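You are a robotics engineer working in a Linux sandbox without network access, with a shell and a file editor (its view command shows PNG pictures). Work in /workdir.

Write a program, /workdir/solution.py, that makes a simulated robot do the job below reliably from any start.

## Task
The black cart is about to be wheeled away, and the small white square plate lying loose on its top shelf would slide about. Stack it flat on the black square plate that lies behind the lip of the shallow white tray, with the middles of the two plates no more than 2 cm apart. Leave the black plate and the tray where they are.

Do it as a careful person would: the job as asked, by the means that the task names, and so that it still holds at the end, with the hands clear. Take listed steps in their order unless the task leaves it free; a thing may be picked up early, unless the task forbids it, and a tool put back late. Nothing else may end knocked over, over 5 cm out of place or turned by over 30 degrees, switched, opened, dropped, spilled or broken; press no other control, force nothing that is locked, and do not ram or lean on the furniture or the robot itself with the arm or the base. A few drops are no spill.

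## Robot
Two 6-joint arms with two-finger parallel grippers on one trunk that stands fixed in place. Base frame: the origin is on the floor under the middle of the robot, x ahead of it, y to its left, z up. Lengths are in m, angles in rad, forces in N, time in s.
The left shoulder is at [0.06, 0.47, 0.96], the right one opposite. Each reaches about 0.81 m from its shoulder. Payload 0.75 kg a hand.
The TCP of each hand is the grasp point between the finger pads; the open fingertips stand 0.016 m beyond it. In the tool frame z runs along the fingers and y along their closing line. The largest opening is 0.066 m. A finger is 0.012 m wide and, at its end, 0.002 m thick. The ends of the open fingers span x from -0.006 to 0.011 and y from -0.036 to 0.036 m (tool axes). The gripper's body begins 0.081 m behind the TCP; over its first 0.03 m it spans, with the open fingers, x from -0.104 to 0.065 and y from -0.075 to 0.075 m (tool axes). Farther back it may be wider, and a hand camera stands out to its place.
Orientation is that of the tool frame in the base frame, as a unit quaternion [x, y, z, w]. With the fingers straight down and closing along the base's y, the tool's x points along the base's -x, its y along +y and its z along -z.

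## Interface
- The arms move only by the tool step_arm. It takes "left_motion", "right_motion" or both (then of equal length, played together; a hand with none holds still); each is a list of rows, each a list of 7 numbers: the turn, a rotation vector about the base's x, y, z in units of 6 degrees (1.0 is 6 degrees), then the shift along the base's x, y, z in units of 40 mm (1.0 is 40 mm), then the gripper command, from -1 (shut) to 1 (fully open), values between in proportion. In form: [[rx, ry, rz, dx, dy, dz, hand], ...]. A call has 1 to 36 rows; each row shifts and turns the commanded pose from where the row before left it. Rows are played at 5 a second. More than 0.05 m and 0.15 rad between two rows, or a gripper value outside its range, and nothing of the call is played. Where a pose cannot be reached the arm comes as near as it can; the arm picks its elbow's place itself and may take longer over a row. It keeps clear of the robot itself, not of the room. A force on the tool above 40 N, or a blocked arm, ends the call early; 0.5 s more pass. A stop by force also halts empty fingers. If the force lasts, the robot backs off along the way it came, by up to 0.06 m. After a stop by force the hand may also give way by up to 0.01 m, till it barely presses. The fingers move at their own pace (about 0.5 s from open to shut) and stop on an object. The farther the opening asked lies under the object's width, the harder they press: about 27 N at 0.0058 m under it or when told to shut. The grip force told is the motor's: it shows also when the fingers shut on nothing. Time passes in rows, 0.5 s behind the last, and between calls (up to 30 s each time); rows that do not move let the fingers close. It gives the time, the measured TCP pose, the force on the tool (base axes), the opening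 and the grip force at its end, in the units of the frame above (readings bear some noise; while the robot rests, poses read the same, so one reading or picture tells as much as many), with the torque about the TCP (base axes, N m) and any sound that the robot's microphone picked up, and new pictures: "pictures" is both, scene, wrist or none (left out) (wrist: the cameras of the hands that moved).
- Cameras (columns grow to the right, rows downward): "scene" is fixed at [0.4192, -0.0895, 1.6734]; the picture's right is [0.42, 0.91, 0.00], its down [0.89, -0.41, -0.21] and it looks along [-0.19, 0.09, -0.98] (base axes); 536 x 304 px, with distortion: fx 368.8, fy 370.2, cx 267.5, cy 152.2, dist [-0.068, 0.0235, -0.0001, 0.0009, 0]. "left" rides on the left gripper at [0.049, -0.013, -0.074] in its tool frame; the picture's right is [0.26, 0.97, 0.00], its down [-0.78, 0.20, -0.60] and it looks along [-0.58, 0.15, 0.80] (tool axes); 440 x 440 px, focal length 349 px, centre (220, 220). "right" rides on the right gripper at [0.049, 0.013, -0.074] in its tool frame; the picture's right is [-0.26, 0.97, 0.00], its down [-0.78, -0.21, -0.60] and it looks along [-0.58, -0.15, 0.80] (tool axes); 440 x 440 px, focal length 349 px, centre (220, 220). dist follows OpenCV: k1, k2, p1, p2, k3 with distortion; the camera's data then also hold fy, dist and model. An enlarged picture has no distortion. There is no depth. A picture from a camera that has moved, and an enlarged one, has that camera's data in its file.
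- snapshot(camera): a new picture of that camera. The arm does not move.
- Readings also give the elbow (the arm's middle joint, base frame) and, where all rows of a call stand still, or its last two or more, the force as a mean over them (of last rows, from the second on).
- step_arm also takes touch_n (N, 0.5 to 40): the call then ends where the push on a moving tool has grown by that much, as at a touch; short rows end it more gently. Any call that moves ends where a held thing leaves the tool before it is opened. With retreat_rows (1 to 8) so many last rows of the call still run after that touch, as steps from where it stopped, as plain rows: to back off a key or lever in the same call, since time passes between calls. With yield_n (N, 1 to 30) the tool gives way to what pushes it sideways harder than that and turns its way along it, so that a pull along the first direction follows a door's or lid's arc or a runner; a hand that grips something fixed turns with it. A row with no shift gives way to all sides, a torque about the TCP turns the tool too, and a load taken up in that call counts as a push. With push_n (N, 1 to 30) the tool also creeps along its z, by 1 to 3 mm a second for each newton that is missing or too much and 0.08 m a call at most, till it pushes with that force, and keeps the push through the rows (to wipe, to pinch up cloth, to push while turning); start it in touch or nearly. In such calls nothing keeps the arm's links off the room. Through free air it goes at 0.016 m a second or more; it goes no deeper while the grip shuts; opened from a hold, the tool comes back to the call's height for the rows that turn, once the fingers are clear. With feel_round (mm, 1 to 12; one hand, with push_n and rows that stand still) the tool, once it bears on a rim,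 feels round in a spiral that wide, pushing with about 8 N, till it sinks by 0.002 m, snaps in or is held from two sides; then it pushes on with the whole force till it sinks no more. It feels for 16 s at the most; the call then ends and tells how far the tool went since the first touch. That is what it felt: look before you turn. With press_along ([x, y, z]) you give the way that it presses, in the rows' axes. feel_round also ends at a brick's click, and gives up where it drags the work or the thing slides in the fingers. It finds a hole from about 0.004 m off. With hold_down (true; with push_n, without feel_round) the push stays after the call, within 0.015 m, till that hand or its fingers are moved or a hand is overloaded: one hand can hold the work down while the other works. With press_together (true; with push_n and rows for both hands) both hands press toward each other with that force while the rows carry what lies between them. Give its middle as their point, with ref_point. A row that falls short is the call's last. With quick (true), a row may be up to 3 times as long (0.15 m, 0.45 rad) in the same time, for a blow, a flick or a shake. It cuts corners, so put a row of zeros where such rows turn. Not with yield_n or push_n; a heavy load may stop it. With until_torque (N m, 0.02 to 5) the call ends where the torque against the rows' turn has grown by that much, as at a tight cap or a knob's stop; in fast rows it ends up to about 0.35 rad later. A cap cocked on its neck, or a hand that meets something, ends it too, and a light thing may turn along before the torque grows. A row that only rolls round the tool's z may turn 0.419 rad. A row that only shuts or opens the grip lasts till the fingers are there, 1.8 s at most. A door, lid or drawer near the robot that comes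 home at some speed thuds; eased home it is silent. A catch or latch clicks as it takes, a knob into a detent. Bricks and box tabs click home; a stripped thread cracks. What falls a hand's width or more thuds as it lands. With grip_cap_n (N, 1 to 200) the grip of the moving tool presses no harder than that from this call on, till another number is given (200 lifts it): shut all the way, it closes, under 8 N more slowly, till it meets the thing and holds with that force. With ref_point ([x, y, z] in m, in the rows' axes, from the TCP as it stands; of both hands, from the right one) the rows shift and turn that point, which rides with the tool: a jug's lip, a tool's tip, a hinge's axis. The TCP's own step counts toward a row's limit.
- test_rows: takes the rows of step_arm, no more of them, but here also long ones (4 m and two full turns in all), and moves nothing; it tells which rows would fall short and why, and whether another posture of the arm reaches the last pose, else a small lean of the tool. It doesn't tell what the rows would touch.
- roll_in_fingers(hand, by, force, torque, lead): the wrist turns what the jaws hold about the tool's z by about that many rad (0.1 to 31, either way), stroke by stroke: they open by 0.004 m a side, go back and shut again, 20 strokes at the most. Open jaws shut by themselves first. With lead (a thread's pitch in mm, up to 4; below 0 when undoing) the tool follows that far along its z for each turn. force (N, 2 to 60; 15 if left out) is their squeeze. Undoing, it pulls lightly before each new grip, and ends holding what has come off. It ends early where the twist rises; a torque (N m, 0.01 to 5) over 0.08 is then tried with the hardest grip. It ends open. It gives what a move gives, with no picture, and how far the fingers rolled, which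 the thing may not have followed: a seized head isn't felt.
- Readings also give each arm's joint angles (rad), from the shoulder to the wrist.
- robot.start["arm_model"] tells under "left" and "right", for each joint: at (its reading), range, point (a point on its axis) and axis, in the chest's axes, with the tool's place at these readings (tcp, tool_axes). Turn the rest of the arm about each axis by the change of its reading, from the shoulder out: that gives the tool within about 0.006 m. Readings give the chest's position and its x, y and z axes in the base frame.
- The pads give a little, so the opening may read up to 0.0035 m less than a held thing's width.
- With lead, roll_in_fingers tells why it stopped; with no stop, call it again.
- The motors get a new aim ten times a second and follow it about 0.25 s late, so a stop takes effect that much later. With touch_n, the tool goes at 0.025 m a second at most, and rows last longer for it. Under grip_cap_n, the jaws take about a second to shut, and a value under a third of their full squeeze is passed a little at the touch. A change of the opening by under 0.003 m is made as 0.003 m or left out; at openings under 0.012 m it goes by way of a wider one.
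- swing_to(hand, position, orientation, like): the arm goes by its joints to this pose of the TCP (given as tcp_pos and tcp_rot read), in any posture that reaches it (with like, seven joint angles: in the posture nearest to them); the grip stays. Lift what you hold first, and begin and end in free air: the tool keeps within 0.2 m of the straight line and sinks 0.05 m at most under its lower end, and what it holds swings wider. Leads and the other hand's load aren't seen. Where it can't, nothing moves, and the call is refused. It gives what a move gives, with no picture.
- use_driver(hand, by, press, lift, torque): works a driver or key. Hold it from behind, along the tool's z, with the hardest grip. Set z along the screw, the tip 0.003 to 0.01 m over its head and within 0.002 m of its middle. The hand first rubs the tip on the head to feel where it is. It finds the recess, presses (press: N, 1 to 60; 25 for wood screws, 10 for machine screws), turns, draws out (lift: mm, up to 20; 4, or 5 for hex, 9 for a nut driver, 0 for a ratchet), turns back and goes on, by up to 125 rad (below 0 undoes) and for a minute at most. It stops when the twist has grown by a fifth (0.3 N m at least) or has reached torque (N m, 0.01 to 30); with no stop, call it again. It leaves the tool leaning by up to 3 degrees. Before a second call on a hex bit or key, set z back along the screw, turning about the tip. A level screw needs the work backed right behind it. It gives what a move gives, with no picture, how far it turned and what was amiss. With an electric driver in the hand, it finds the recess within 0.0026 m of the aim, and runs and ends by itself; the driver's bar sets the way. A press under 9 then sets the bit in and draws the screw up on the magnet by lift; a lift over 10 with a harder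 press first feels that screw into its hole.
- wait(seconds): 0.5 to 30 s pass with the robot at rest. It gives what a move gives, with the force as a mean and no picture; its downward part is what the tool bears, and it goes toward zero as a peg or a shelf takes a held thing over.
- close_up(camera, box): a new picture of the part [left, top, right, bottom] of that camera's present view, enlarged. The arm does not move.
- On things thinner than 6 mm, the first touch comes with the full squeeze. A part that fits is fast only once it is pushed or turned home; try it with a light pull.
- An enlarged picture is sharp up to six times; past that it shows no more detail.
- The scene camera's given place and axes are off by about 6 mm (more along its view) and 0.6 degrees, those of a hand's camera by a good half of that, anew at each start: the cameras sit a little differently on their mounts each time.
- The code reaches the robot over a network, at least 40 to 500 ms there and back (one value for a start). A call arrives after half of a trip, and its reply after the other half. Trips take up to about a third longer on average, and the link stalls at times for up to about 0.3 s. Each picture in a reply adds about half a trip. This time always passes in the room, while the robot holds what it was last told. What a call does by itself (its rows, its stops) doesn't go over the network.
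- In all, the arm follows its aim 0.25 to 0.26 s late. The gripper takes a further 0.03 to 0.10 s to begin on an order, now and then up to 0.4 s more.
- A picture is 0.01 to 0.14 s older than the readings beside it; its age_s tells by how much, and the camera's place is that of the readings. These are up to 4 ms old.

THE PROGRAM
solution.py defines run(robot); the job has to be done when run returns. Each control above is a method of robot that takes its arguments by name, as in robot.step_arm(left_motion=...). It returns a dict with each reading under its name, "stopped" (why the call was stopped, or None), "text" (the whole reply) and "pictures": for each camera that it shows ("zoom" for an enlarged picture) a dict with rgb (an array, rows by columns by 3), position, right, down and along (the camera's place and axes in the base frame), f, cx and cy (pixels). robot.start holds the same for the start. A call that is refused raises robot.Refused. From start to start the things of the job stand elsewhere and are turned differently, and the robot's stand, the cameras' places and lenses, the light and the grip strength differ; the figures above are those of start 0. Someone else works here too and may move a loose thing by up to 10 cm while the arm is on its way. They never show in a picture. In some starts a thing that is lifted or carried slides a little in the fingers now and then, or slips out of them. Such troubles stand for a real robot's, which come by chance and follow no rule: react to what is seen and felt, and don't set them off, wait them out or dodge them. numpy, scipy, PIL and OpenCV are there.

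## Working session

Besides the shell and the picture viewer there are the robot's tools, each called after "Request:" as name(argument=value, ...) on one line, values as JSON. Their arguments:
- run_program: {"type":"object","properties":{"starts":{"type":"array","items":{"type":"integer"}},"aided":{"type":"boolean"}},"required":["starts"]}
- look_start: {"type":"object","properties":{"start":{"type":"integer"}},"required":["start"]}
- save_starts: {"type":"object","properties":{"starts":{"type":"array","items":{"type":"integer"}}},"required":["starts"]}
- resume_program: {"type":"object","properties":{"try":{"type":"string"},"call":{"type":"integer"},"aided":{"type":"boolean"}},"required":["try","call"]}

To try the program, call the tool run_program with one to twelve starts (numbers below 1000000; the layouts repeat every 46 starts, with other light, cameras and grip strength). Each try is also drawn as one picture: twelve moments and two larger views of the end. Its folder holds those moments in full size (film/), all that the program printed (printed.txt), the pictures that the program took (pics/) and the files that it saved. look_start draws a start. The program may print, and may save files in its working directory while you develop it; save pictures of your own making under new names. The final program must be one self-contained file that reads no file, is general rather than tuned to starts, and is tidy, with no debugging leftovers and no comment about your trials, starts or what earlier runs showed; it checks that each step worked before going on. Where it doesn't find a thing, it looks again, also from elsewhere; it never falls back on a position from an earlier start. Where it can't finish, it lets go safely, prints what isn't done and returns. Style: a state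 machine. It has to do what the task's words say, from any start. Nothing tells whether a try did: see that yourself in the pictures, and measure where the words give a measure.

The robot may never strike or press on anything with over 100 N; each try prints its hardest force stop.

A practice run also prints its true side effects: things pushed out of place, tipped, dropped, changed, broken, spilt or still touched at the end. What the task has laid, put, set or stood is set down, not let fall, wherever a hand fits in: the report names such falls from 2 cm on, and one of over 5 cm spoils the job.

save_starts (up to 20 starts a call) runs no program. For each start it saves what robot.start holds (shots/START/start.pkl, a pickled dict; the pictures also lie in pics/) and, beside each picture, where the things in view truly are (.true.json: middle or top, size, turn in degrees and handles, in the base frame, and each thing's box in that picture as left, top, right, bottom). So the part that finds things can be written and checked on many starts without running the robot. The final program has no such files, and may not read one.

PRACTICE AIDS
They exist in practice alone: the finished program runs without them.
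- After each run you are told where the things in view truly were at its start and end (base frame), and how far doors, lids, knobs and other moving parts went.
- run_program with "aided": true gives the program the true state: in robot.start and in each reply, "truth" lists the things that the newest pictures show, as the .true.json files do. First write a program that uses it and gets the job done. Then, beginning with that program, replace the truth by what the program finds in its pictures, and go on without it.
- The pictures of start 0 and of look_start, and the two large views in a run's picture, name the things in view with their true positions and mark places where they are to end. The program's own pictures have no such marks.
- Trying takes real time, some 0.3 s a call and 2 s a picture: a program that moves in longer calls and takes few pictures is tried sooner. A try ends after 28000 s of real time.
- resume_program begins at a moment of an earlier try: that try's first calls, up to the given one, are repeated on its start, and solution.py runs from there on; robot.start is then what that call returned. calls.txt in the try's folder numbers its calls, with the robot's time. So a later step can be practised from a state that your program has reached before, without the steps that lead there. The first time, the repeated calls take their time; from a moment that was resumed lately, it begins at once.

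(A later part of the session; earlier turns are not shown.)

```bash
cd /workdir && ls -la . src dev && cat src/a_head.py && cat src/b_vision.py
```

```text
.:
total 36
drwxr-xr-x  8 agent agent 4096 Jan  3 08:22 .
drwxr-xr-x 22 root  root  4096 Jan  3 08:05 ..
drwxr-xr-x  2 agent agent 4096 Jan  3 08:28 dev
drwxr-xr-x  2 agent agent 4096 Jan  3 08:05 pics
drwxr-xr-x 15 agent agent 4096 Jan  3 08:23 runs
drwxr-xr-x 54 agent agent 4096 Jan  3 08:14 shots
-rw-r--r--  1 agent agent 3784 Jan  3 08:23 solution.py
drwxr-xr-x  2 agent agent 4096 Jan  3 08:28 src
drwxr-xr-x  3 agent agent 4096 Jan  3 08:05 start0

dev:
total 8808
drwxr-xr-x 2 agent agent    4096 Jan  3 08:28 .
drwxr-xr-x 8 agent agent    4096 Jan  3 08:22 ..
-rw-r--r-- 1 agent agent     606 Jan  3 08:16 an1.py
-rw-r--r-- 1 agent agent     835 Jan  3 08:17 an2.py
-rw-r--r-- 1 agent agent     945 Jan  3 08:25 an3.py
-rw-r--r-- 1 agent agent    1608 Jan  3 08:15 explib.py
-rw-r--r-- 1 agent agent    2226 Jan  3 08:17 fm.py
-rw-r--r-- 1 agent agent     232 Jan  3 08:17 fm0.npy
-rw-r--r-- 1 agent agent    2077 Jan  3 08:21 fm2.pkl
-rw-r--r-- 1 agent agent    3542 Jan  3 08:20 fm2.py
-rw-r--r-- 1 agent agent    1209 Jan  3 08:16 kin.py
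-rw-r--r-- 1 agent agent     521 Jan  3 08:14 lst.py
-rw-r--r-- 1 agent agent 2783056 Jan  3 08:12 sc0.png
-rw-r--r-- 1 agent agent 2819592 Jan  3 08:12 sc1.png
-rw-r--r-- 1 agent agent 2937344 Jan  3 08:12 sc2.png
-rw-r--r-- 1 agent agent     867 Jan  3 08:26 sweep.py
-rw-r--r-- 1 agent agent     331 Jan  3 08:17 t.py
-rw-r--r-- 1 agent agent   97565 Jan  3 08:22 t2.pkl
-rw-r--r-- 1 agent agent    2153 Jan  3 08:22 t2.py
-rw-r--r-- 1 agent agent    2335 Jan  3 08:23 t3.py
-rw-r--r-- 1 agent agent     801 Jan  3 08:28 t4.py
-rw-r--r-- 1 agent agent  299430 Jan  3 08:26 w.png

src:
total 28
drwxr-xr-x 2 agent agent  4096 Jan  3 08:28 .
drwxr-xr-x 8 agent agent  4096 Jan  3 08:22 ..
-rw-r--r-- 1 agent agent  3034 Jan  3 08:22 a_head.py
-rw-r--r-- 1 agent agent 11497 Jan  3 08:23 b_vision.py
-rw-r--r-- 1 agent agent  3075 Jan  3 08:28 c_map.py
"""Stack the loose white plate on the black plate that lies in the tray.

The plate is barely narrower than the open gripper, and the arm's readings are
off by more than that margin. So each hand camera is first located against its
own fingers, and all fine moves are steered by the pose of a plate as that
camera sees it. The job itself is the state machine `Job` at the end.
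"""
import itertools
from collections import namedtuple

import cv2
import numpy as np
from scipy.ndimage import map_coordinates
from scipy.optimize import least_squares
from scipy.spatial.transform import Rotation

# The cart and the things on it (m).
SHELF_Z = 0.85
SIDE, THICK = 0.06, 0.006
TRAY_LONG, TRAY_WIDE, TRAY_HIGH, TRAY_FLOOR = 0.18, 0.10, 0.012, 0.004
WHITE_Z = SHELF_Z + THICK / 2
BLACK_Z = WHITE_Z + TRAY_FLOOR

# The gripper, in the tool frame. FINGER holds the corners of one shut finger,
# FINGER_EDGES the straight edges between them and how many points sample each.
FINGER = 1e-3 * np.array([
    [8.25, 0.05, 16.3], [-1.5, -0.1, 15.85], [-25.15, 6.47, -50.35],
    [15.15, 4.13, -20.3], [8.4, 1.95, 15.7], [15.6, 17.63, -20.25],
    [1.95, 1.86, -1.55], [7.55, 4.87, -30.3], [-15.55, 6.67, -50.35]])
FINGER_EDGES = [(0, 1, 6), (1, 2, 24), (0, 3, 14), (4, 5, 14), (6, 7, 10), (6, 8, 10)]
OPENING = 0.066
SIGN = {"left": 1, "right": -1}

UP = np.array([0.0, 0.0, 1.0])
DEG = np.pi / 180


# ---------------------------------------------------------------- geometry

def turn(vector):
    return cv2.Rodrigues(np.asarray(vector, float))[0]


def turn_vector(matrix):
    return Rotation.from_matrix(matrix).as_rotvec()


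def wrap(angle, period):
    return (angle + period / 2) % period - period / 2


def flat_distance(a, b):
    return float(np.hypot(a[0] - b[0], a[1] - b[1]))


class Pose:
    """A rigid transform: position p and axes R."""

    def __init__(self, p, R=None):
        self.p = np.array(p, float)
        self.R = np.eye(3) if R is None else np.array(R, float)

    @classmethod
    def level(cls, x, y, z, yaw):
        return cls([x, y, z], turn(yaw * UP))

    def __matmul__(self, other):
        return Pose(self.p + self.R @ other.p, self.R @ other.R)

    def __call__(self, points):
        return np.asarray(points) @ self.R.T + self.p

    @property
    def inv(self):
        return Pose(-self.R.T @ self.p, self.R.T)

    @property
    def yaw(self):
        return float(np.arctan2(self.R[1, 0], self.R[0, 0]))

    @property
    def tilt(self):
        return float(np.arccos(np.clip(self.R[2, 2], -1, 1)))

    def shifted(self, by):
        return Pose(self.p + by, self.R)

    def nudged(self, x):
        """Shifted by x[:3] mm and turned about its own origin by x[3:6] degrees."""
        return Pose(self.p + 1e-3 * x[:3], turn(DEG * x[3:6]) @ self.R)

    def squared_to(self, other):
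        """The same square plate, with its sides named as `other` names them."""
        quarters = np.round((self.inv @ other).yaw / (np.pi / 2))
        return self @ Pose.level(0, 0, 0, quarters * np.pi / 2)


# ------------------------------------------------------------------ vision

class Picture:
    """A picture with its lens. Points are given in the camera's own frame."""

    def __init__(self, data):
        rgb = np.ascontiguousarray(data["rgb"])
        self.f = np.array([data["f"], data.get("fy", data["f"])])
        self.c = np.array([data["cx"], data["cy"]]) - 0.5
        if data.get("dist") is not None:
            lens = np.array([[self.f[0], 0, self.c[0]], [0, self.f[1], self.c[1]], [0, 0, 1]])
            rgb = cv2.undistort(rgb, lens, np.array(data["dist"], float))
        self.rgb = rgb
        self.grey = cv2.GaussianBlur(rgb.astype(np.float32).mean(axis=2), (0, 0), 0.8)
        self.log = np.log(self.grey + 8)
        self.pose = Pose(data["position"], np.c_[data["right"], data["down"], data["along"]])
        self.clear = np.zeros(self.grey.shape, np.uint8)
        self.clear[3:-3, 3:-3] = 1

    def project(self, points):
        return points[..., :2] / np.maximum(points[..., 2:], 0.005) * self.f + self.c

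    def on_plane(self, pixels, camera, z):
        """Where the pixels' rays meet the plane at height z, with the camera posed so."""
        rays = np.c_[(pixels - self.c) / self.f, np.ones(len(pixels))] @ camera.R.T
        reach = (z - camera.p[2]) / np.minimum(rays[:, 2:], -0.02)
        return (camera.p + rays * reach)[:, :2]

    def shows(self, pixels):
        return map_coordinates(self.clear, [pixels[..., 1], pixels[..., 0]], order=0) > 0

    def hide_fingers(self, mount, width):
        for corners in finger_corners(width):
            root = corners[4] + 1.25 * (corners[5] - corners[4])
            outline = self.project(mount.inv(np.vstack([corners, root])))
            low = [[outline[-1, 0], 2 * self.grey.shape[0]]]
            hull = cv2.convexHull(np.vstack([outline, low]).round().astype(np.int32))
            cv2.fillConvexPoly(self.clear, hull, 0)
            cv2.polylines(self.clear, [hull], True, 0, 7)


def find_edges(image, pixels, normals, span, sign=0):
    """The steepest step within `span` px along each normal: its place and its slope."""
    offsets = np.arange(-span - 0.5, span + 0.6, 0.25)
    path = pixels[:, None] + normals[:, None] * offsets[:, None]
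    values = map_coordinates(image, [path[..., 1], path[..., 0]], order=1, mode="nearest")
    slopes = values[:, 4:] - values[:, :-4]
    slopes = sign * slopes if sign else np.abs(slopes)
    offsets = offsets[2:-2]
    best, slope = slopes.argmax(axis=1), slopes.max(axis=1)
    weights = np.maximum(slopes - 0.6 * slope[:, None], 0) + 1e-9
    weights *= np.abs(offsets - offsets[best, None]) <= 1.5
    shift = (weights * offsets).sum(axis=1) / weights.sum(axis=1)
    slope[(best == 0) | (best == len(offsets) - 1)] = 0
    return pixels + normals * shift[:, None], slope


def unit_normals(starts, ends):
    along = ends - starts
    along = along / (np.linalg.norm(along, axis=-1, keepdims=True) + 1e-9)
    return np.stack([along[..., 1], -along[..., 0]], axis=-1)


def softened(residuals, scale):
    """Residuals whose squares add up to the Cauchy loss."""
    return np.sign(residuals) * scale * np.sqrt(np.log1p((residuals / scale) ** 2))


def nominal_mount(hand):
    """The hand camera's given pose in the tool frame."""
    s = SIGN[hand]
    axes = [[0.2561 * s, -0.7758, -0.5766], [0.9666, 0.2054 * s, 0.1529 * s], [0, -0.5966, 0.8026]]
    return Pose([0.049, -0.013 * s, -0.074], Rotation.from_matrix(axes).as_matrix())


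def finger_corners(width):
    corners = FINGER + [0, width / 2, 0]
    return np.array([corners, corners * [1, -1, 1]])


def finger_samples(width):
    """Points on the fingers' edges, and beside each a second one on the same edge."""
    points, ahead = [], []
    for corners in finger_corners(width):
        for a, b, count in FINGER_EDGES:
            share = np.linspace(0.15, 0.9, count)[:, None]
            points.append(corners[a] + share * (corners[b] - corners[a]))
            ahead.append(points[-1] + 0.05 * (corners[b] - corners[a]))
    return np.array([np.vstack(points), np.vstack(ahead)])


def locate_camera(hand, shots):
    """The camera's true pose in the tool frame, from (picture, opening) pairs.

    The fingers stay put in the pictures while all else changes. Returns the pose
    and the share of the fingers' edges that some picture confirms.
    """
    nominal = nominal_mount(hand)
    lens = shots[0][0]
    images = [np.sqrt(cv2.GaussianBlur(picture.grey, (0, 0), 0.6) + 10) for picture, _ in shots]
    samples = finger_samples(np.median([width for _, width in shots]))

    field = 0
    for image in images:
        gx, gy = cv2.Sobel(image, -1, 1, 0) / 8, cv2.Sobel(image, -1, 0, 1) / 8
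        field += np.dstack([gx * gx - gy * gy, 2 * gx * gy]) / (gx * gx + gy * gy + 0.0025)[..., None]
    field = np.pad(cv2.GaussianBlur(field, (0, 0), 2.5), ((1, 1), (1, 1), (0, 0)))
    across = np.arange(-9, 9.1, 0.75)
    seen_from = nominal.inv(samples[:, ::2])
    candidates = []
    for depth in np.arange(-18, 18.1, 1.5):
        shifts = 1e-3 * np.array(list(itertools.product(across, across, [depth])))
        pixels, ahead = lens.project(seen_from[:, None] - shifts[:, None])
        nx, ny = np.moveaxis(unit_normals(pixels, ahead), -1, 0)
        index = np.clip(pixels.round().astype(int) + 1, 0, np.array(field.shape[1::-1]) - 1)
        values = field[index[..., 1], index[..., 0]]
        scores = (values[..., 0] * (nx * nx - ny * ny) + values[..., 1] * 2 * nx * ny).sum(axis=1)
        candidates.append((scores.max(), shifts[scores.argmax()]))
    x = np.r_[1e3 * nominal.R @ max(candidates, key=lambda c: c[0])[1], 0, 0, 0]

    for span in (6, 4, 2):
        pixels, ahead = lens.project(nominal.nudged(x).inv(samples))
        inside = ((pixels > 6) & (pixels < 2 * lens.c - 6)).all(axis=1)
        edges = [find_edges(image, pixels, unit_normals(pixels, ahead), span) for image in images]
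        found = np.array([points for points, _ in edges])
        usable = np.array([(slope > 0.08) & inside for _, slope in edges])

        def gaps(x):
            pixels, ahead = lens.project(nominal.nudged(x).inv(samples))
            return ((found - pixels) * unit_normals(pixels, ahead)).sum(axis=-1)

        x = least_squares(lambda x: np.r_[softened(gaps(x)[usable], span / 4) / np.sqrt(len(shots)),
                                          x[:3] / 5, x[3:] / 0.3], x, method="lm").x
    confirmed = (usable & (np.abs(gaps(x)) < 0.8)).any(axis=0)
    return nominal.nudged(x), confirmed.sum() / max(inside.sum(), 1)


PLATE_CORNERS = np.array(list(itertools.product([-1, 1], repeat=3))) * [SIDE, SIDE, THICK] / 2


def plate_outline(picture, plate):
    """The corner pairs that bound the plate in the picture, running so that normals point out."""
    corners = picture.project(plate(PLATE_CORNERS)).astype(np.float32)
    first = cv2.convexHull(corners, returnPoints=False).ravel()
    return first, np.roll(first, -1)


def outline_samples(picture, plate):
    """Pixels along the plate's outline, their outward normals and the corners of their edge."""
    corners = picture.project(plate(PLATE_CORNERS))
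    rows = []
    for a, b in zip(*plate_outline(picture, plate)):
        count = int(np.linalg.norm(PLATE_CORNERS[a] - PLATE_CORNERS[b]) / 0.0024)
        rows += [(a, b, share) for share in np.linspace(0, 1, count + 2)[1:-1]]
    a, b, share = (np.array(column) for column in zip(*rows))
    pixels = corners[a] + share[:, None] * (corners[b] - corners[a])
    return pixels, unit_normals(corners[a], corners[b]), a, b


Fit = namedtuple("Fit", "pose sides contrast")


def fit_plate(picture, guess, dark, contour=None, tilt_doubt=3.0):
    """Fit a plate's pose in the camera frame to its outline, or return None.

    Starts from `guess`, by way of a rough `contour` if there is one. Also tells
    how many sides' worth of outline the picture confirms, and how crisply.
    """
    def pose(x):
        return guess @ Pose([0, 0, 0]).nudged(x)

    def prior(x):
        return x / [50, 50, 10, tilt_doubt, tilt_doubt, 30]

    def contour_gaps(x):
        corners = picture.project(pose(x)(PLATE_CORNERS))
        a, b = plate_outline(picture, pose(x))
        normals = unit_normals(corners[a], corners[b])
        return ((contour[:, None] - corners[a]) * normals).sum(axis=-1).max(axis=1)

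    x = np.zeros(6)
    if contour is not None:
        for scale in (10, 2):
            x = least_squares(lambda x: np.r_[softened(contour_gaps(x), scale) / scale, prior(x)],
                              x, method="lm", max_nfev=150, ftol=1e-3).x
    for image, span, least in ((picture.log, 8, 0.05), (picture.log, 4, 0.05), (picture.grey, 2, 4)):
        pixels, normals, a, b = outline_samples(picture, pose(x))
        found, slope = find_edges(image, pixels, normals, span, 1 if dark else -1)
        visible = picture.shows(pixels)
        usable = visible & picture.shows(found) & (slope > least)
        if usable.sum() < 20:
            return None

        def gaps(x):
            corners = picture.project(pose(x)(PLATE_CORNERS))
            return ((found - corners[a]) * unit_normals(corners[a], corners[b])).sum(axis=-1)

        x = least_squares(lambda x: np.r_[softened(gaps(x)[usable], span / 4), prior(x)],
                          x, method="lm", max_nfev=100, ftol=1e-4).x
    confirmed = usable & (np.abs(gaps(x)) < 1.0)
    if confirmed.sum() < 0.65 * visible.sum():
        return None
    contrast = find_edges(picture.log, found, normals, 2, 1 if dark else -1)[1]
    return Fit(pose(x), 4 * confirmed.mean(), np.sqrt(np.maximum(contrast[confirmed], 0)).sum())


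def grey_levels(picture):
    """Thresholds between the shelf's grey and white."""
    low, high = np.percentile(picture.grey[::2, ::2], [20, 99.8])
    return [low + share * (high - low) for share in (0.12, 0.19, 0.28, 0.4, 0.55, 0.7)]


def spot_plate(picture, camera, expected, dark, within):
    """The best Fit of a plate that lies within that distance of the `expected` pose."""
    inner = cv2.erode(picture.clear, np.ones((5, 5), np.uint8))
    fits = []
    for level in grey_levels(picture):
        mask = ((picture.grey < level) == dark).astype(np.uint8) & picture.clear
        mask = cv2.morphologyEx(mask, cv2.MORPH_OPEN, np.ones((3, 3), np.uint8))
        for contour in cv2.findContours(mask, cv2.RETR_LIST, cv2.CHAIN_APPROX_NONE)[0]:
            if cv2.contourArea(contour, oriented=True) > -400:
                continue
            contour = contour[::max(1, len(contour) // 120), 0]
            ground = picture.on_plane(contour, camera, expected.p[2]).astype(np.float32)
            middle, size, angle = cv2.minAreaRect(1e3 * ground)
            middle, size = 1e-3 * np.array(middle), 1e-3 * np.array(size)
            contour = contour[inner[contour[:, 1], contour[:, 0]] > 0]
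            if (flat_distance(middle, expected.p) > within or len(contour) < 30
                    or size.min() < 0.4 * SIDE or not 0.65 * SIDE < size.max() < 1.8 * SIDE):
                continue
            guess = Pose.level(*middle, expected.p[2], angle * DEG).squared_to(expected)
            fit = fit_plate(picture, camera.inv @ guess, dark, contour.astype(float))
            if fit and fit.sides > 2.2:
                plate = camera @ fit.pose
                if plate.tilt < 12 * DEG and abs(plate.p[2] - expected.p[2]) < 0.035:
                    fits.append(fit)
    return max(fits, key=lambda fit: fit.contrast, default=None)
```

```bash
cd /workdir && cat src/c_map.py && cat dev/kin.py && cat dev/explib.py && cat solution.py && ls runs
```

```text
Match = namedtuple("Match", "pose score")


class ShelfMap:
    """A picture redrawn as seen from straight above: rows along x, columns along y."""

    def __init__(self, picture, camera, middle, half, step):
        self.step = step
        axes = [m + np.arange(-h, h, step) for m, h in zip(middle, half)]
        x, y = np.meshgrid(*axes, indexing="ij")
        self.points = np.dstack([x, y, np.full_like(x, SHELF_Z + TRAY_FLOOR + THICK)])
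        pixels = picture.project(camera.inv(self.points)).astype(np.float32)
        low, high = np.percentile(picture.rgb[picture.clear > 0][::3], [20, 99.7], axis=0)
        rgb = cv2.remap(picture.rgb, pixels[..., 0], pixels[..., 1], cv2.INTER_LINEAR)
        self.seen = picture.shows(pixels)
        self.shade = ((rgb - low) / np.maximum(high - low, 30)).min(axis=2)
        self.white = np.clip(4 * self.shade - 1, 0, 1) * self.seen
        self.dark = (1 - self.white) * self.seen

    def inside(self, pose, length, width):
        local = np.abs(pose.inv(self.points))
        return (local[..., 0] < length / 2) & (local[..., 1] < width / 2)

    def match(self, within, around, size, z, yaws, band=None, allowed=True):
        """The rectangle with the best mean of `within` inside less `around` just outside.

        With `band`, only that much of the rectangle's border counts as inside.
        """
        margin = 0.01
        half = int((np.hypot(*size) / 2 + 1.5 * margin) / self.step)
        x, y = np.mgrid[-half:half + 1, -half:half + 1] * self.step
        best = Match(None, -np.inf)
        for yaw in yaws:
            c, s = np.cos(yaw), np.sin(yaw)
            depth = np.minimum(size[0] / 2 - abs(c * x + s * y), size[1] / 2 - abs(c * y - s * x))
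            outer, body, core = (np.clip((depth - d) / self.step + 0.5, 0, 1)
                                 for d in (-margin, 0, band or max(size)))
            gain, loss = (cv2.filter2D(np.float32(image), -1, kernel / kernel.sum(),
                                       borderType=cv2.BORDER_CONSTANT)
                          for image, kernel in ((within, body - core), (around, outer - body)))
            scores = np.where(allowed, gain - loss, -9)
            peak = np.unravel_index(scores.argmax(), scores.shape)
            if scores[peak] > best.score:
                best = Match(Pose.level(*self.points[peak][:2], z, yaw), float(scores[peak]))
        return best

    def find_tray(self, yaws):
        return self.match(self.white, self.white, (TRAY_LONG, TRAY_WIDE), SHELF_Z, yaws, band=0.012)

    def find_black(self, tray):
        room = self.inside(tray, TRAY_LONG - SIDE, TRAY_WIDE - SIDE)
        yaws = tray.yaw + np.arange(-44, 45, 2) * DEG
        return self.match(self.dark, self.dark, (SIDE, SIDE), BLACK_Z, yaws, allowed=room)

    def find_white(self, tray):
        """The white plate where it lies on the bare shelf."""
        stray = self.white * ~self.inside(tray, TRAY_LONG + 0.006, TRAY_WIDE + 0.006)
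        return self.match(stray - self.dark, stray, (SIDE, SIDE), WHITE_Z, np.arange(-45, 45, 3) * DEG)
import numpy as np
from scipy.spatial.transform import Rotation as Rot
def rotm(v): return Rot.from_rotvec(v).as_matrix()
def rv(R): return Rot.from_matrix(R).as_rotvec()
J6=[0,1,3,4,5,6]
class Kin:
    def __init__(s,start,h):
        m=start['arm_model'][h];c=np.array(start['chest position'])
        s.q0=np.array(m['at'])[J6];s.pt=np.array(m['point'])[J6]+c;s.ax=np.array(m['axis'])[J6];s.ax/=np.linalg.norm(s.ax,axis=1)[:,None]
        s.p0=np.array(m['tcp'])+c;s.R0=Rot.from_matrix(np.array(m['tool_axes']).T).as_matrix();s.rng=np.array(m['range'])[J6]
    def fk(s,q,jac=False):
        R=np.eye(3);t=np.zeros(3);A=[];P=[]
        for i in range(6):
            A.append(R@s.ax[i]);P.append(R@s.pt[i]+t)
            Ri=rotm(s.ax[i]*(q[i]-s.q0[i]));t=t+R@(s.pt[i]-Ri@s.pt[i]);R=R@Ri
        p=R@s.p0+t;R=R@s.R0
        if not jac:return p,R
        A=np.array(A);return p,R,np.vstack([np.cross(A,p-np.array(P)).T,A.T])
    def ik(s,p,R,q):
        q=np.array(q,float)
        for i in range(50):
            p1,R1,J=s.fk(q,True);e=np.r_[p-p1,rv(R@R1.T)]
            if np.abs(e).max()<1e-6:break
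            d=np.linalg.solve(J.T@J+1e-7*np.eye(6),J.T@e);q+=d*min(1,.3/np.abs(d).max())
        return q
import numpy as np, pickle
from scipy.spatial.transform import Rotation as Rot
np.set_printoptions(precision=4,suppress=True,linewidth=200)
DOWN=np.diag([-1.,1,-1])
def ori(yaw,lean): return Rot.from_euler('z',yaw,degrees=True).as_matrix()@Rot.from_euler('y',-lean,degrees=True).as_matrix()@DOWN
LOG=[]
def rv(R): return Rot.from_matrix(R).as_rotvec()
class A:
    def __init__(s,robot,h):
        s.r=robot;s.h=h;s.take(robot.start,'start');s.cp=s.p.copy();s.cR=s.R.copy();s.g=1
    def take(s,o,tag):
        s.o=o;s.p=np.array(o[s.h+'_tcp_pos']);s.R=Rot.from_quat(o[s.h+'_tcp_rot']).as_matrix()
        if tag!='start':
            LOG.append((tag,s.h,s.cp.copy(),s.cR.copy(),o))
            print(tag,s.h,'t',o['clock'],'cmd',s.cp,'err mm',np.round((s.p-s.cp)*1e3,1),'rot',np.round(np.degrees(rv(s.R@s.cR.T)),1),'F',o[s.h+'_contact_force'],'w',o[s.h+'_width'],o[s.h+'_gripper_force'],o['stopped'])
    def go(s,p=None,R=None,g=None,n=None,hold=0,tag='go',**k):
        p=s.cp if p is None else np.array(p,float);R=s.cR if R is None else R
        if g is not None:s.g=g
        d=p-s.cp;w=rv(R@s.cR.T)
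        m=max(1,int(np.ceil(max(np.linalg.norm(d)/.03,np.linalg.norm(w)/.12))),n or 1)
        rows=[[*(w/m/np.radians(6)),*(d/m/.04),s.g]]*m+[[0]*6+[s.g]]*hold
        o=s.r.step_arm(**{s.h+'_motion':[[float(x) for x in r] for r in rows]},**k)
        s.cp=p.copy();s.cR=R.copy();s.take(o,tag);return o
    def zoom(s,box,cam=None,tag='zoom'):
        o=s.r.close_up(camera=cam or s.h,box=box);LOG.append((tag,s.h,s.cp.copy(),s.cR.copy(),o));return o
def save(): pickle.dump(LOG,open('log.pkl','wb'))
import numpy as np, pickle
from scipy.spatial.transform import Rotation as Rot
np.set_printoptions(precision=4,suppress=True,linewidth=200)
DOWN=np.diag([-1.,1,-1])
def ori(yaw,lean): return Rot.from_euler('z',yaw,degrees=True).as_matrix()@Rot.from_euler('y',-lean,degrees=True).as_matrix()@DOWN
LOG=[]
def rv(R): return Rot.from_matrix(R).as_rotvec()
class A:
    def __init__(s,robot,h):
        s.r=robot;s.h=h;s.take(robot.start,'start');s.cp=s.p.copy();s.cR=s.R.copy();s.g=1
    def take(s,o,tag):
        s.o=o;s.p=np.array(o[s.h+'_tcp_pos']);s.R=Rot.from_quat(o[s.h+'_tcp_rot']).as_matrix()
        if tag!='start':
            LOG.append((tag,s.h,s.cp.copy(),s.cR.copy(),o))
            print(tag,s.h,'t',o['clock'],'cmd',s.cp,'err mm',np.round((s.p-s.cp)*1e3,1),'rot',np.round(np.degrees(rv(s.R@s.cR.T)),1),'F',o[s.h+'_contact_force'],'w',o[s.h+'_width'],o[s.h+'_gripper_force'],o['stopped'])
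    def go(s,p=None,R=None,g=None,n=None,hold=0,tag='go',**k):
        p=s.cp if p is None else np.array(p,float);R=s.cR if R is None else R
        if g is not None:s.g=g
        d=p-s.cp;w=rv(R@s.cR.T)
        m=max(1,int(np.ceil(max(np.linalg.norm(d)/.03,np.linalg.norm(w)/.12))),n or 1)
        rows=[[*(w/m/np.radians(6)),*(d/m/.04),s.g]]*m+[[0]*6+[s.g]]*hold
        o=s.r.step_arm(**{s.h+'_motion':[[float(x) for x in r] for r in rows]},**k)
        s.cp=p.copy();s.cR=R.copy();s.take(o,tag);return o
    def zoom(s,box,cam=None,tag='zoom'):
        o=s.r.close_up(camera=cam or s.h,box=box);LOG.append((tag,s.h,s.cp.copy(),s.cR.copy(),o));return o
def save(): pickle.dump(LOG,open('log.pkl','wb'))
import numpy as np
from scipy.spatial.transform import Rotation as Rot
def rotm(v): return Rot.from_rotvec(v).as_matrix()
def rv(R): return Rot.from_matrix(R).as_rotvec()
J6=[0,1,3,4,5,6]
class Kin:
    def __init__(s,start,h):
        m=start['arm_model'][h];c=np.array(start['chest position'])
        s.q0=np.array(m['at'])[J6];s.pt=np.array(m['point'])[J6]+c;s.ax=np.array(m['axis'])[J6];s.ax/=np.linalg.norm(s.ax,axis=1)[:,None]
        s.p0=np.array(m['tcp'])+c;s.R0=Rot.from_matrix(np.array(m['tool_axes']).T).as_matrix();s.rng=np.array(m['range'])[J6]
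    def fk(s,q,jac=False):
        R=np.eye(3);t=np.zeros(3);A=[];P=[]
        for i in range(6):
            A.append(R@s.ax[i]);P.append(R@s.pt[i]+t)
            Ri=rotm(s.ax[i]*(q[i]-s.q0[i]));t=t+R@(s.pt[i]-Ri@s.pt[i]);R=R@Ri
        p=R@s.p0+t;R=R@s.R0
        if not jac:return p,R
        A=np.array(A);return p,R,np.vstack([np.cross(A,p-np.array(P)).T,A.T])
    def ik(s,p,R,q):
        q=np.array(q,float)
        for i in range(50):
            p1,R1,J=s.fk(q,True);e=np.r_[p-p1,rv(R@R1.T)]
            if np.abs(e).max()<1e-6:break
            d=np.linalg.solve(J.T@J+1e-7*np.eye(6),J.T@e);q+=d*min(1,.3/np.abs(d).max())
        return q
def run(robot):
    import sys;so=sys.stdout;sys.stdout=open('out.txt','w')
    L=A(robot,'left');a=A(robot,'right')
    try:
        for m,sg in ((L,1),(a,-1)):
            K=Kin(robot.start,m.h)
            for p,R in (([.33,.5*sg,1.05],ori(0,0)),([.52,.45*sg,.98],ori(0,10)),([.70,.4*sg,.98],ori(20*sg,25))):
                o=robot.swing_to(hand=m.h,position=p,orientation=[float(x) for x in Rot.from_matrix(R).as_quat()]);m.cp=np.array(p);m.cR=R;m.take(o,'swing')
                q0=K.ik(m.cp,m.cR,np.array(o[m.h+'_joint angles'])[J6])
                for d in [.06,.065,.07,.07,-.06,-.065,-.07,-.07,0,.01]:
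                    m.go(*K.fk(q0+d*np.array([1,1,-1,1,1,1])),n=3 if abs(d)==.06 else 1,tag='j%.3f'%d)
        m=L
        m.go([.4,.1,.95],ori(0,10),pictures='wrist')
        o=m.go([.4,.1,.85],touch_n=4,pictures='wrist');print(o['text'])
        m.go(tag='zero',pictures='wrist');m.go(m.cp+[0,0,.05],pictures='wrist')
    finally: save();sys.stdout=so
002_start1
005_start0
006_start12
006_start22
006_start27
006_start3
006_start5
006_start6
006_start8
006_start9
007_start12
007_start23
007_start69
```

View /workdir/start0/pics/000_scene.png

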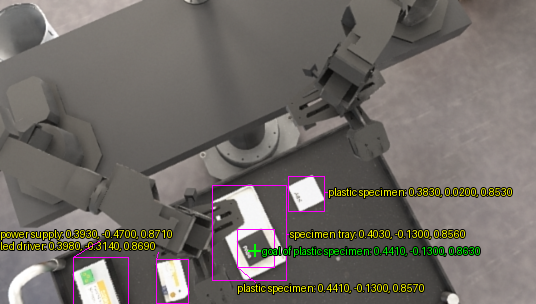

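View /workdir/start0/pics/000_right.png

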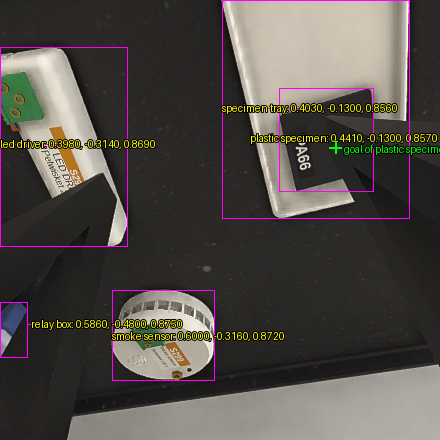

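```bash
cd /workdir && cat dev/t3.py dev/t4.py dev/sweep.py dev/lst.py; ls runs/006_start8 runs/006_start8/pics | head -80; cat shots/0/pics/*scene*.true.json | head -c 3000
```

```text
import glob,time,pickle,sys
sys.path.insert(0,'dev');from kin import Kin,J6
exec(open('src/a_head.py').read()+open('src/b_vision.py').read())
np.set_printoptions(precision=2,suppress=True,linewidth=200)
rows=[];miss=0
for r in sorted(glob.glob('runs/006*')):
    log=pickle.load(open(r+'/log.pkl','rb'));n=int(r.split('start')[1]);st=pickle.load(open(f'shots/{n}/start.pkl','rb'))
    tr=[t for _,_,_,_,o in log if 'scene' in o['pictures'] for t in o['truth'] if t['name']=='plastic specimen'][:2]
    pl=[Pose.level(*t['centre'],t['yaw']*DEG) for t in tr]
    for h in SIGN:
        K=Kin(st,h)
        os_=[(t,cp,o) for t,hh,cp,_,o in log if hh==h and h in o['pictures'] and o[h+'_width']>.06]
        mt,qual=locate_camera(h,[(Picture(o['pictures'][h]),o[h+'_width']) for _,_,o in os_[:3]]);V=[]
        for t,cp,o in os_[1:]:
            k=int(flat_distance(cp,pl[1].p)<flat_distance(cp,pl[0].p))
            pic=Picture(o['pictures'][h]);pic.hide_fingers(mt,.066);T=Pose(o[h+'_tcp_pos'],Rotation.from_quat(o[h+'_tcp_rot']).as_matrix())
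            f=spot_plate(pic,T@mt,pl[k],bool(k),.06)
            if f is None:miss+=1;continue
            f=f.pose;V.append((K.ik(T.p,T.R,np.array(o[h+'_joint angles'])[J6]),k,f,pic))
        if len(V)<3:continue
        def err(x):
            e=[]
            for q,k,f,_ in V:
                W=Pose(*K.fk(q+x*DEG))@mt@f;e.append(np.r_[1e3*(W.p-pl[k].p),turn_vector(W.R@pl[k].R.T)/DEG])
            return np.array(e)
        x=least_squares(lambda x:(err(x)/[1,1,1,.2,.2,.2]).ravel(),np.zeros(6),loss='cauchy').x;e=err(x)
        print(n,h,len(V),x,'med',np.median(np.abs(e),0))
        rows+=[(np.linalg.norm(ee[3:]),ee,v) for ee,v in zip(e,V)]
print('miss',miss,'p90',np.percentile([np.abs(r[1]) for r in rows],90,axis=0),'max',np.max([np.abs(r[1]) for r in rows],0))
rows.sort(key=lambda r:-r[0]);ims=[]
for _,e,(q,k,f,pic) in rows[:12]:
    px=outline_samples(pic,f)[0];c=np.clip(px.mean(0).astype(int),[125,70],[315,370]);o=c-[125,70]
    im=cv2.resize(pic.rgb[o[1]:o[1]+140,o[0]:o[0]+250,::-1],None,fx=2,fy=2,interpolation=cv2.INTER_CUBIC)
    for p in px:cv2.circle(im,tuple(((p-o)*2+.5).round().astype(int)),1,(0,0,255),-1)
    cv2.putText(im,str(e.round(1)),(3,270),0,.5,(0,255,0));ims.append(im)
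cv2.imwrite('dev/w.png',np.vstack([np.hstack(ims[i:i+3]) for i in range(0,12,3)]))
import glob,time,pickle,sys,os,json
exec(open('src/a_head.py').read()+open('src/b_vision.py').read()+open('src/c_map.py').read())
np.set_printoptions(precision=0,suppress=True,linewidth=200)
for i in sorted(map(int,os.listdir('shots'))):
    st=pickle.load(open(f'shots/{i}/start.pkl','rb'));th=json.load(open(f'shots/{i}/pics/000_scene.true.json'))['things']
    t0=time.time();pic=Picture(st['pictures']['scene']);m=ShelfMap(pic,pic.pose,(.55,-.05),(.4,.7),.003)
    tr=m.find_tray(np.arange(-90,90,4)*DEG);w=m.find_white(tr.pose)
    m=ShelfMap(pic,pic.pose,tr.pose.p,(.14,.14),.0015);tr=m.find_tray(tr.pose.yaw+np.arange(-4,5)*DEG);b=m.find_black(tr.pose)
    print(i,'%.1f'%(time.time()-t0),*['| %.2f %s %.0f'%(r.score,1e3*(r.pose.p-t['centre'])[:2],r.pose.yaw/DEG) for r,t in zip((w,b,tr),th)])
import glob,time,pickle,sys,os,json
exec(open('src/a_head.py').read()+open('src/b_vision.py').read())
X,Y=np.meshgrid(np.arange(.42,-.2,-.002),np.arange(.25,-.75,-.002),indexing='ij');out=[]
D=[]
for i in os.listdir('shots'):
    st=pickle.load(open(f'shots/{i}/start.pkl','rb'));w=json.load(open(f'shots/{i}/pics/000_scene.true.json'))['things'][0]
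    pic=Picture(st['pictures']['scene']);D.append((pic,w['centre']))
for z in [.85,.875,.9,.925,.95,1.0]:
    S=[]
    for pic,c in D:
        uv=pic.project(pic.pose.inv(np.dstack([X+c[0],Y+c[1],X*0+z]))).astype(np.float32)
        S.append(cv2.remap(pic.grey,uv[...,0],uv[...,1],1,borderValue=float('nan')))
    im=np.clip(np.nan_to_num(np.nanmean(S,0))*1.8,0,255).astype(np.uint8);cv2.putText(im,str(z),(5,300),0,.7,255,2);out.append(im)
cv2.imwrite('dev/w.png',np.vstack([np.hstack(out[:3]),np.hstack(out[3:])]))
import json,pickle,glob,numpy as np,os
for i in sorted(int(x) for x in os.listdir('shots')):
    th={}
    for c in ['scene','left','right']:
        for t in json.load(open(f'shots/{i}/pics/000_{c}.true.json'))['things']:
            th[(t['name'],tuple(t['centre']))]=t
    sp=[t for k,t in th.items() if k[0]=='plastic specimen']
    w,b=sp[0],sp[1]
    d=lambda t,s: round(float(np.hypot(t['centre'][0]-.06,t['centre'][1]-s*.47)),2)
    print(i,w['centre'],w['yaw'],b['centre'],'L',d(w,1),d(b,1),'R',d(w,-1),d(b,-1))
runs/006_start8:
calls.txt
film
film.png
log.pkl
pics
printed.txt
solution.py

runs/006_start8/pics:
000_left.json
000_left.png
000_right.json
000_right.png
000_scene.json
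000_scene.png
002_left.json
002_left.png
004_left.json
004_left.png
005_left.json
005_left.png
008_right.json
008_right.png
008_scene.json
008_scene.png
009_right.json
009_right.png
010_right.json
010_right.png
013_left.json
013_left.png
014_left.json
014_left.png
015_left.json
015_left.png
022_right.json
022_right.png
023_right.json
023_right.png
026_right.json
026_right.png
027_right.json
027_right.png
028_right.json
028_right.png
030_right.json
030_right.png
{"time_s": 0.0, "things": [{"name": "plastic specimen", "centre": [0.383, 0.02, 0.853], "size": [0.06, 0.06, 0.006], "yaw": 0.0, "tilt": 0, "foot_top_z": [0.85, 0.856], "box": [288, 176, 324, 211]}, {"name": "plastic specimen", "centre": [0.441, -0.13, 0.857], "size": [0.06, 0.06, 0.006], "yaw": 2.0, "tilt": 0, "foot_top_z": [0.854, 0.86], "box": [237, 229, 274, 267]}, {"name": "specimen tray", "centre": [0.403, -0.13, 0.856], "size": [0.18, 0.1, 0.012], "yaw": 0.0, "tilt": 0, "foot_top_z": [0.85, 0.862], "box": [212, 185, 286, 280]}, {"name": "led driver", "centre": [0.398, -0.314, 0.869], "size": [0.14, 0.05, 0.039], "yaw": -8.0, "tilt": 0, "foot_top_z": [0.85, 0.889], "box": [156, 259, 188, 303]}, {"name": "smoke sensor", "centre": [0.6, -0.316, 0.872], "size": [0.1, 0.1, 0.045], "yaw": 3.0, "tilt": 0, "foot_top_z": [0.85, 0.895]}, {"name": "power supply", "centre": [0.393, -0.47, 0.871], "size": [0.13, 0.085, 0.043], "yaw": -2.0, "tilt": 0, "foot_top_z": [0.85, 0.893], "box": [73, 257, 128, 309]}, {"name": "relay box", "centre": [0.586, -0.48, 0.875], "size": [0.115, 0.065, 0.05], "yaw": 0.0, "tilt": 0, "foot_top_z": [0.85, 0.9]}]}
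```

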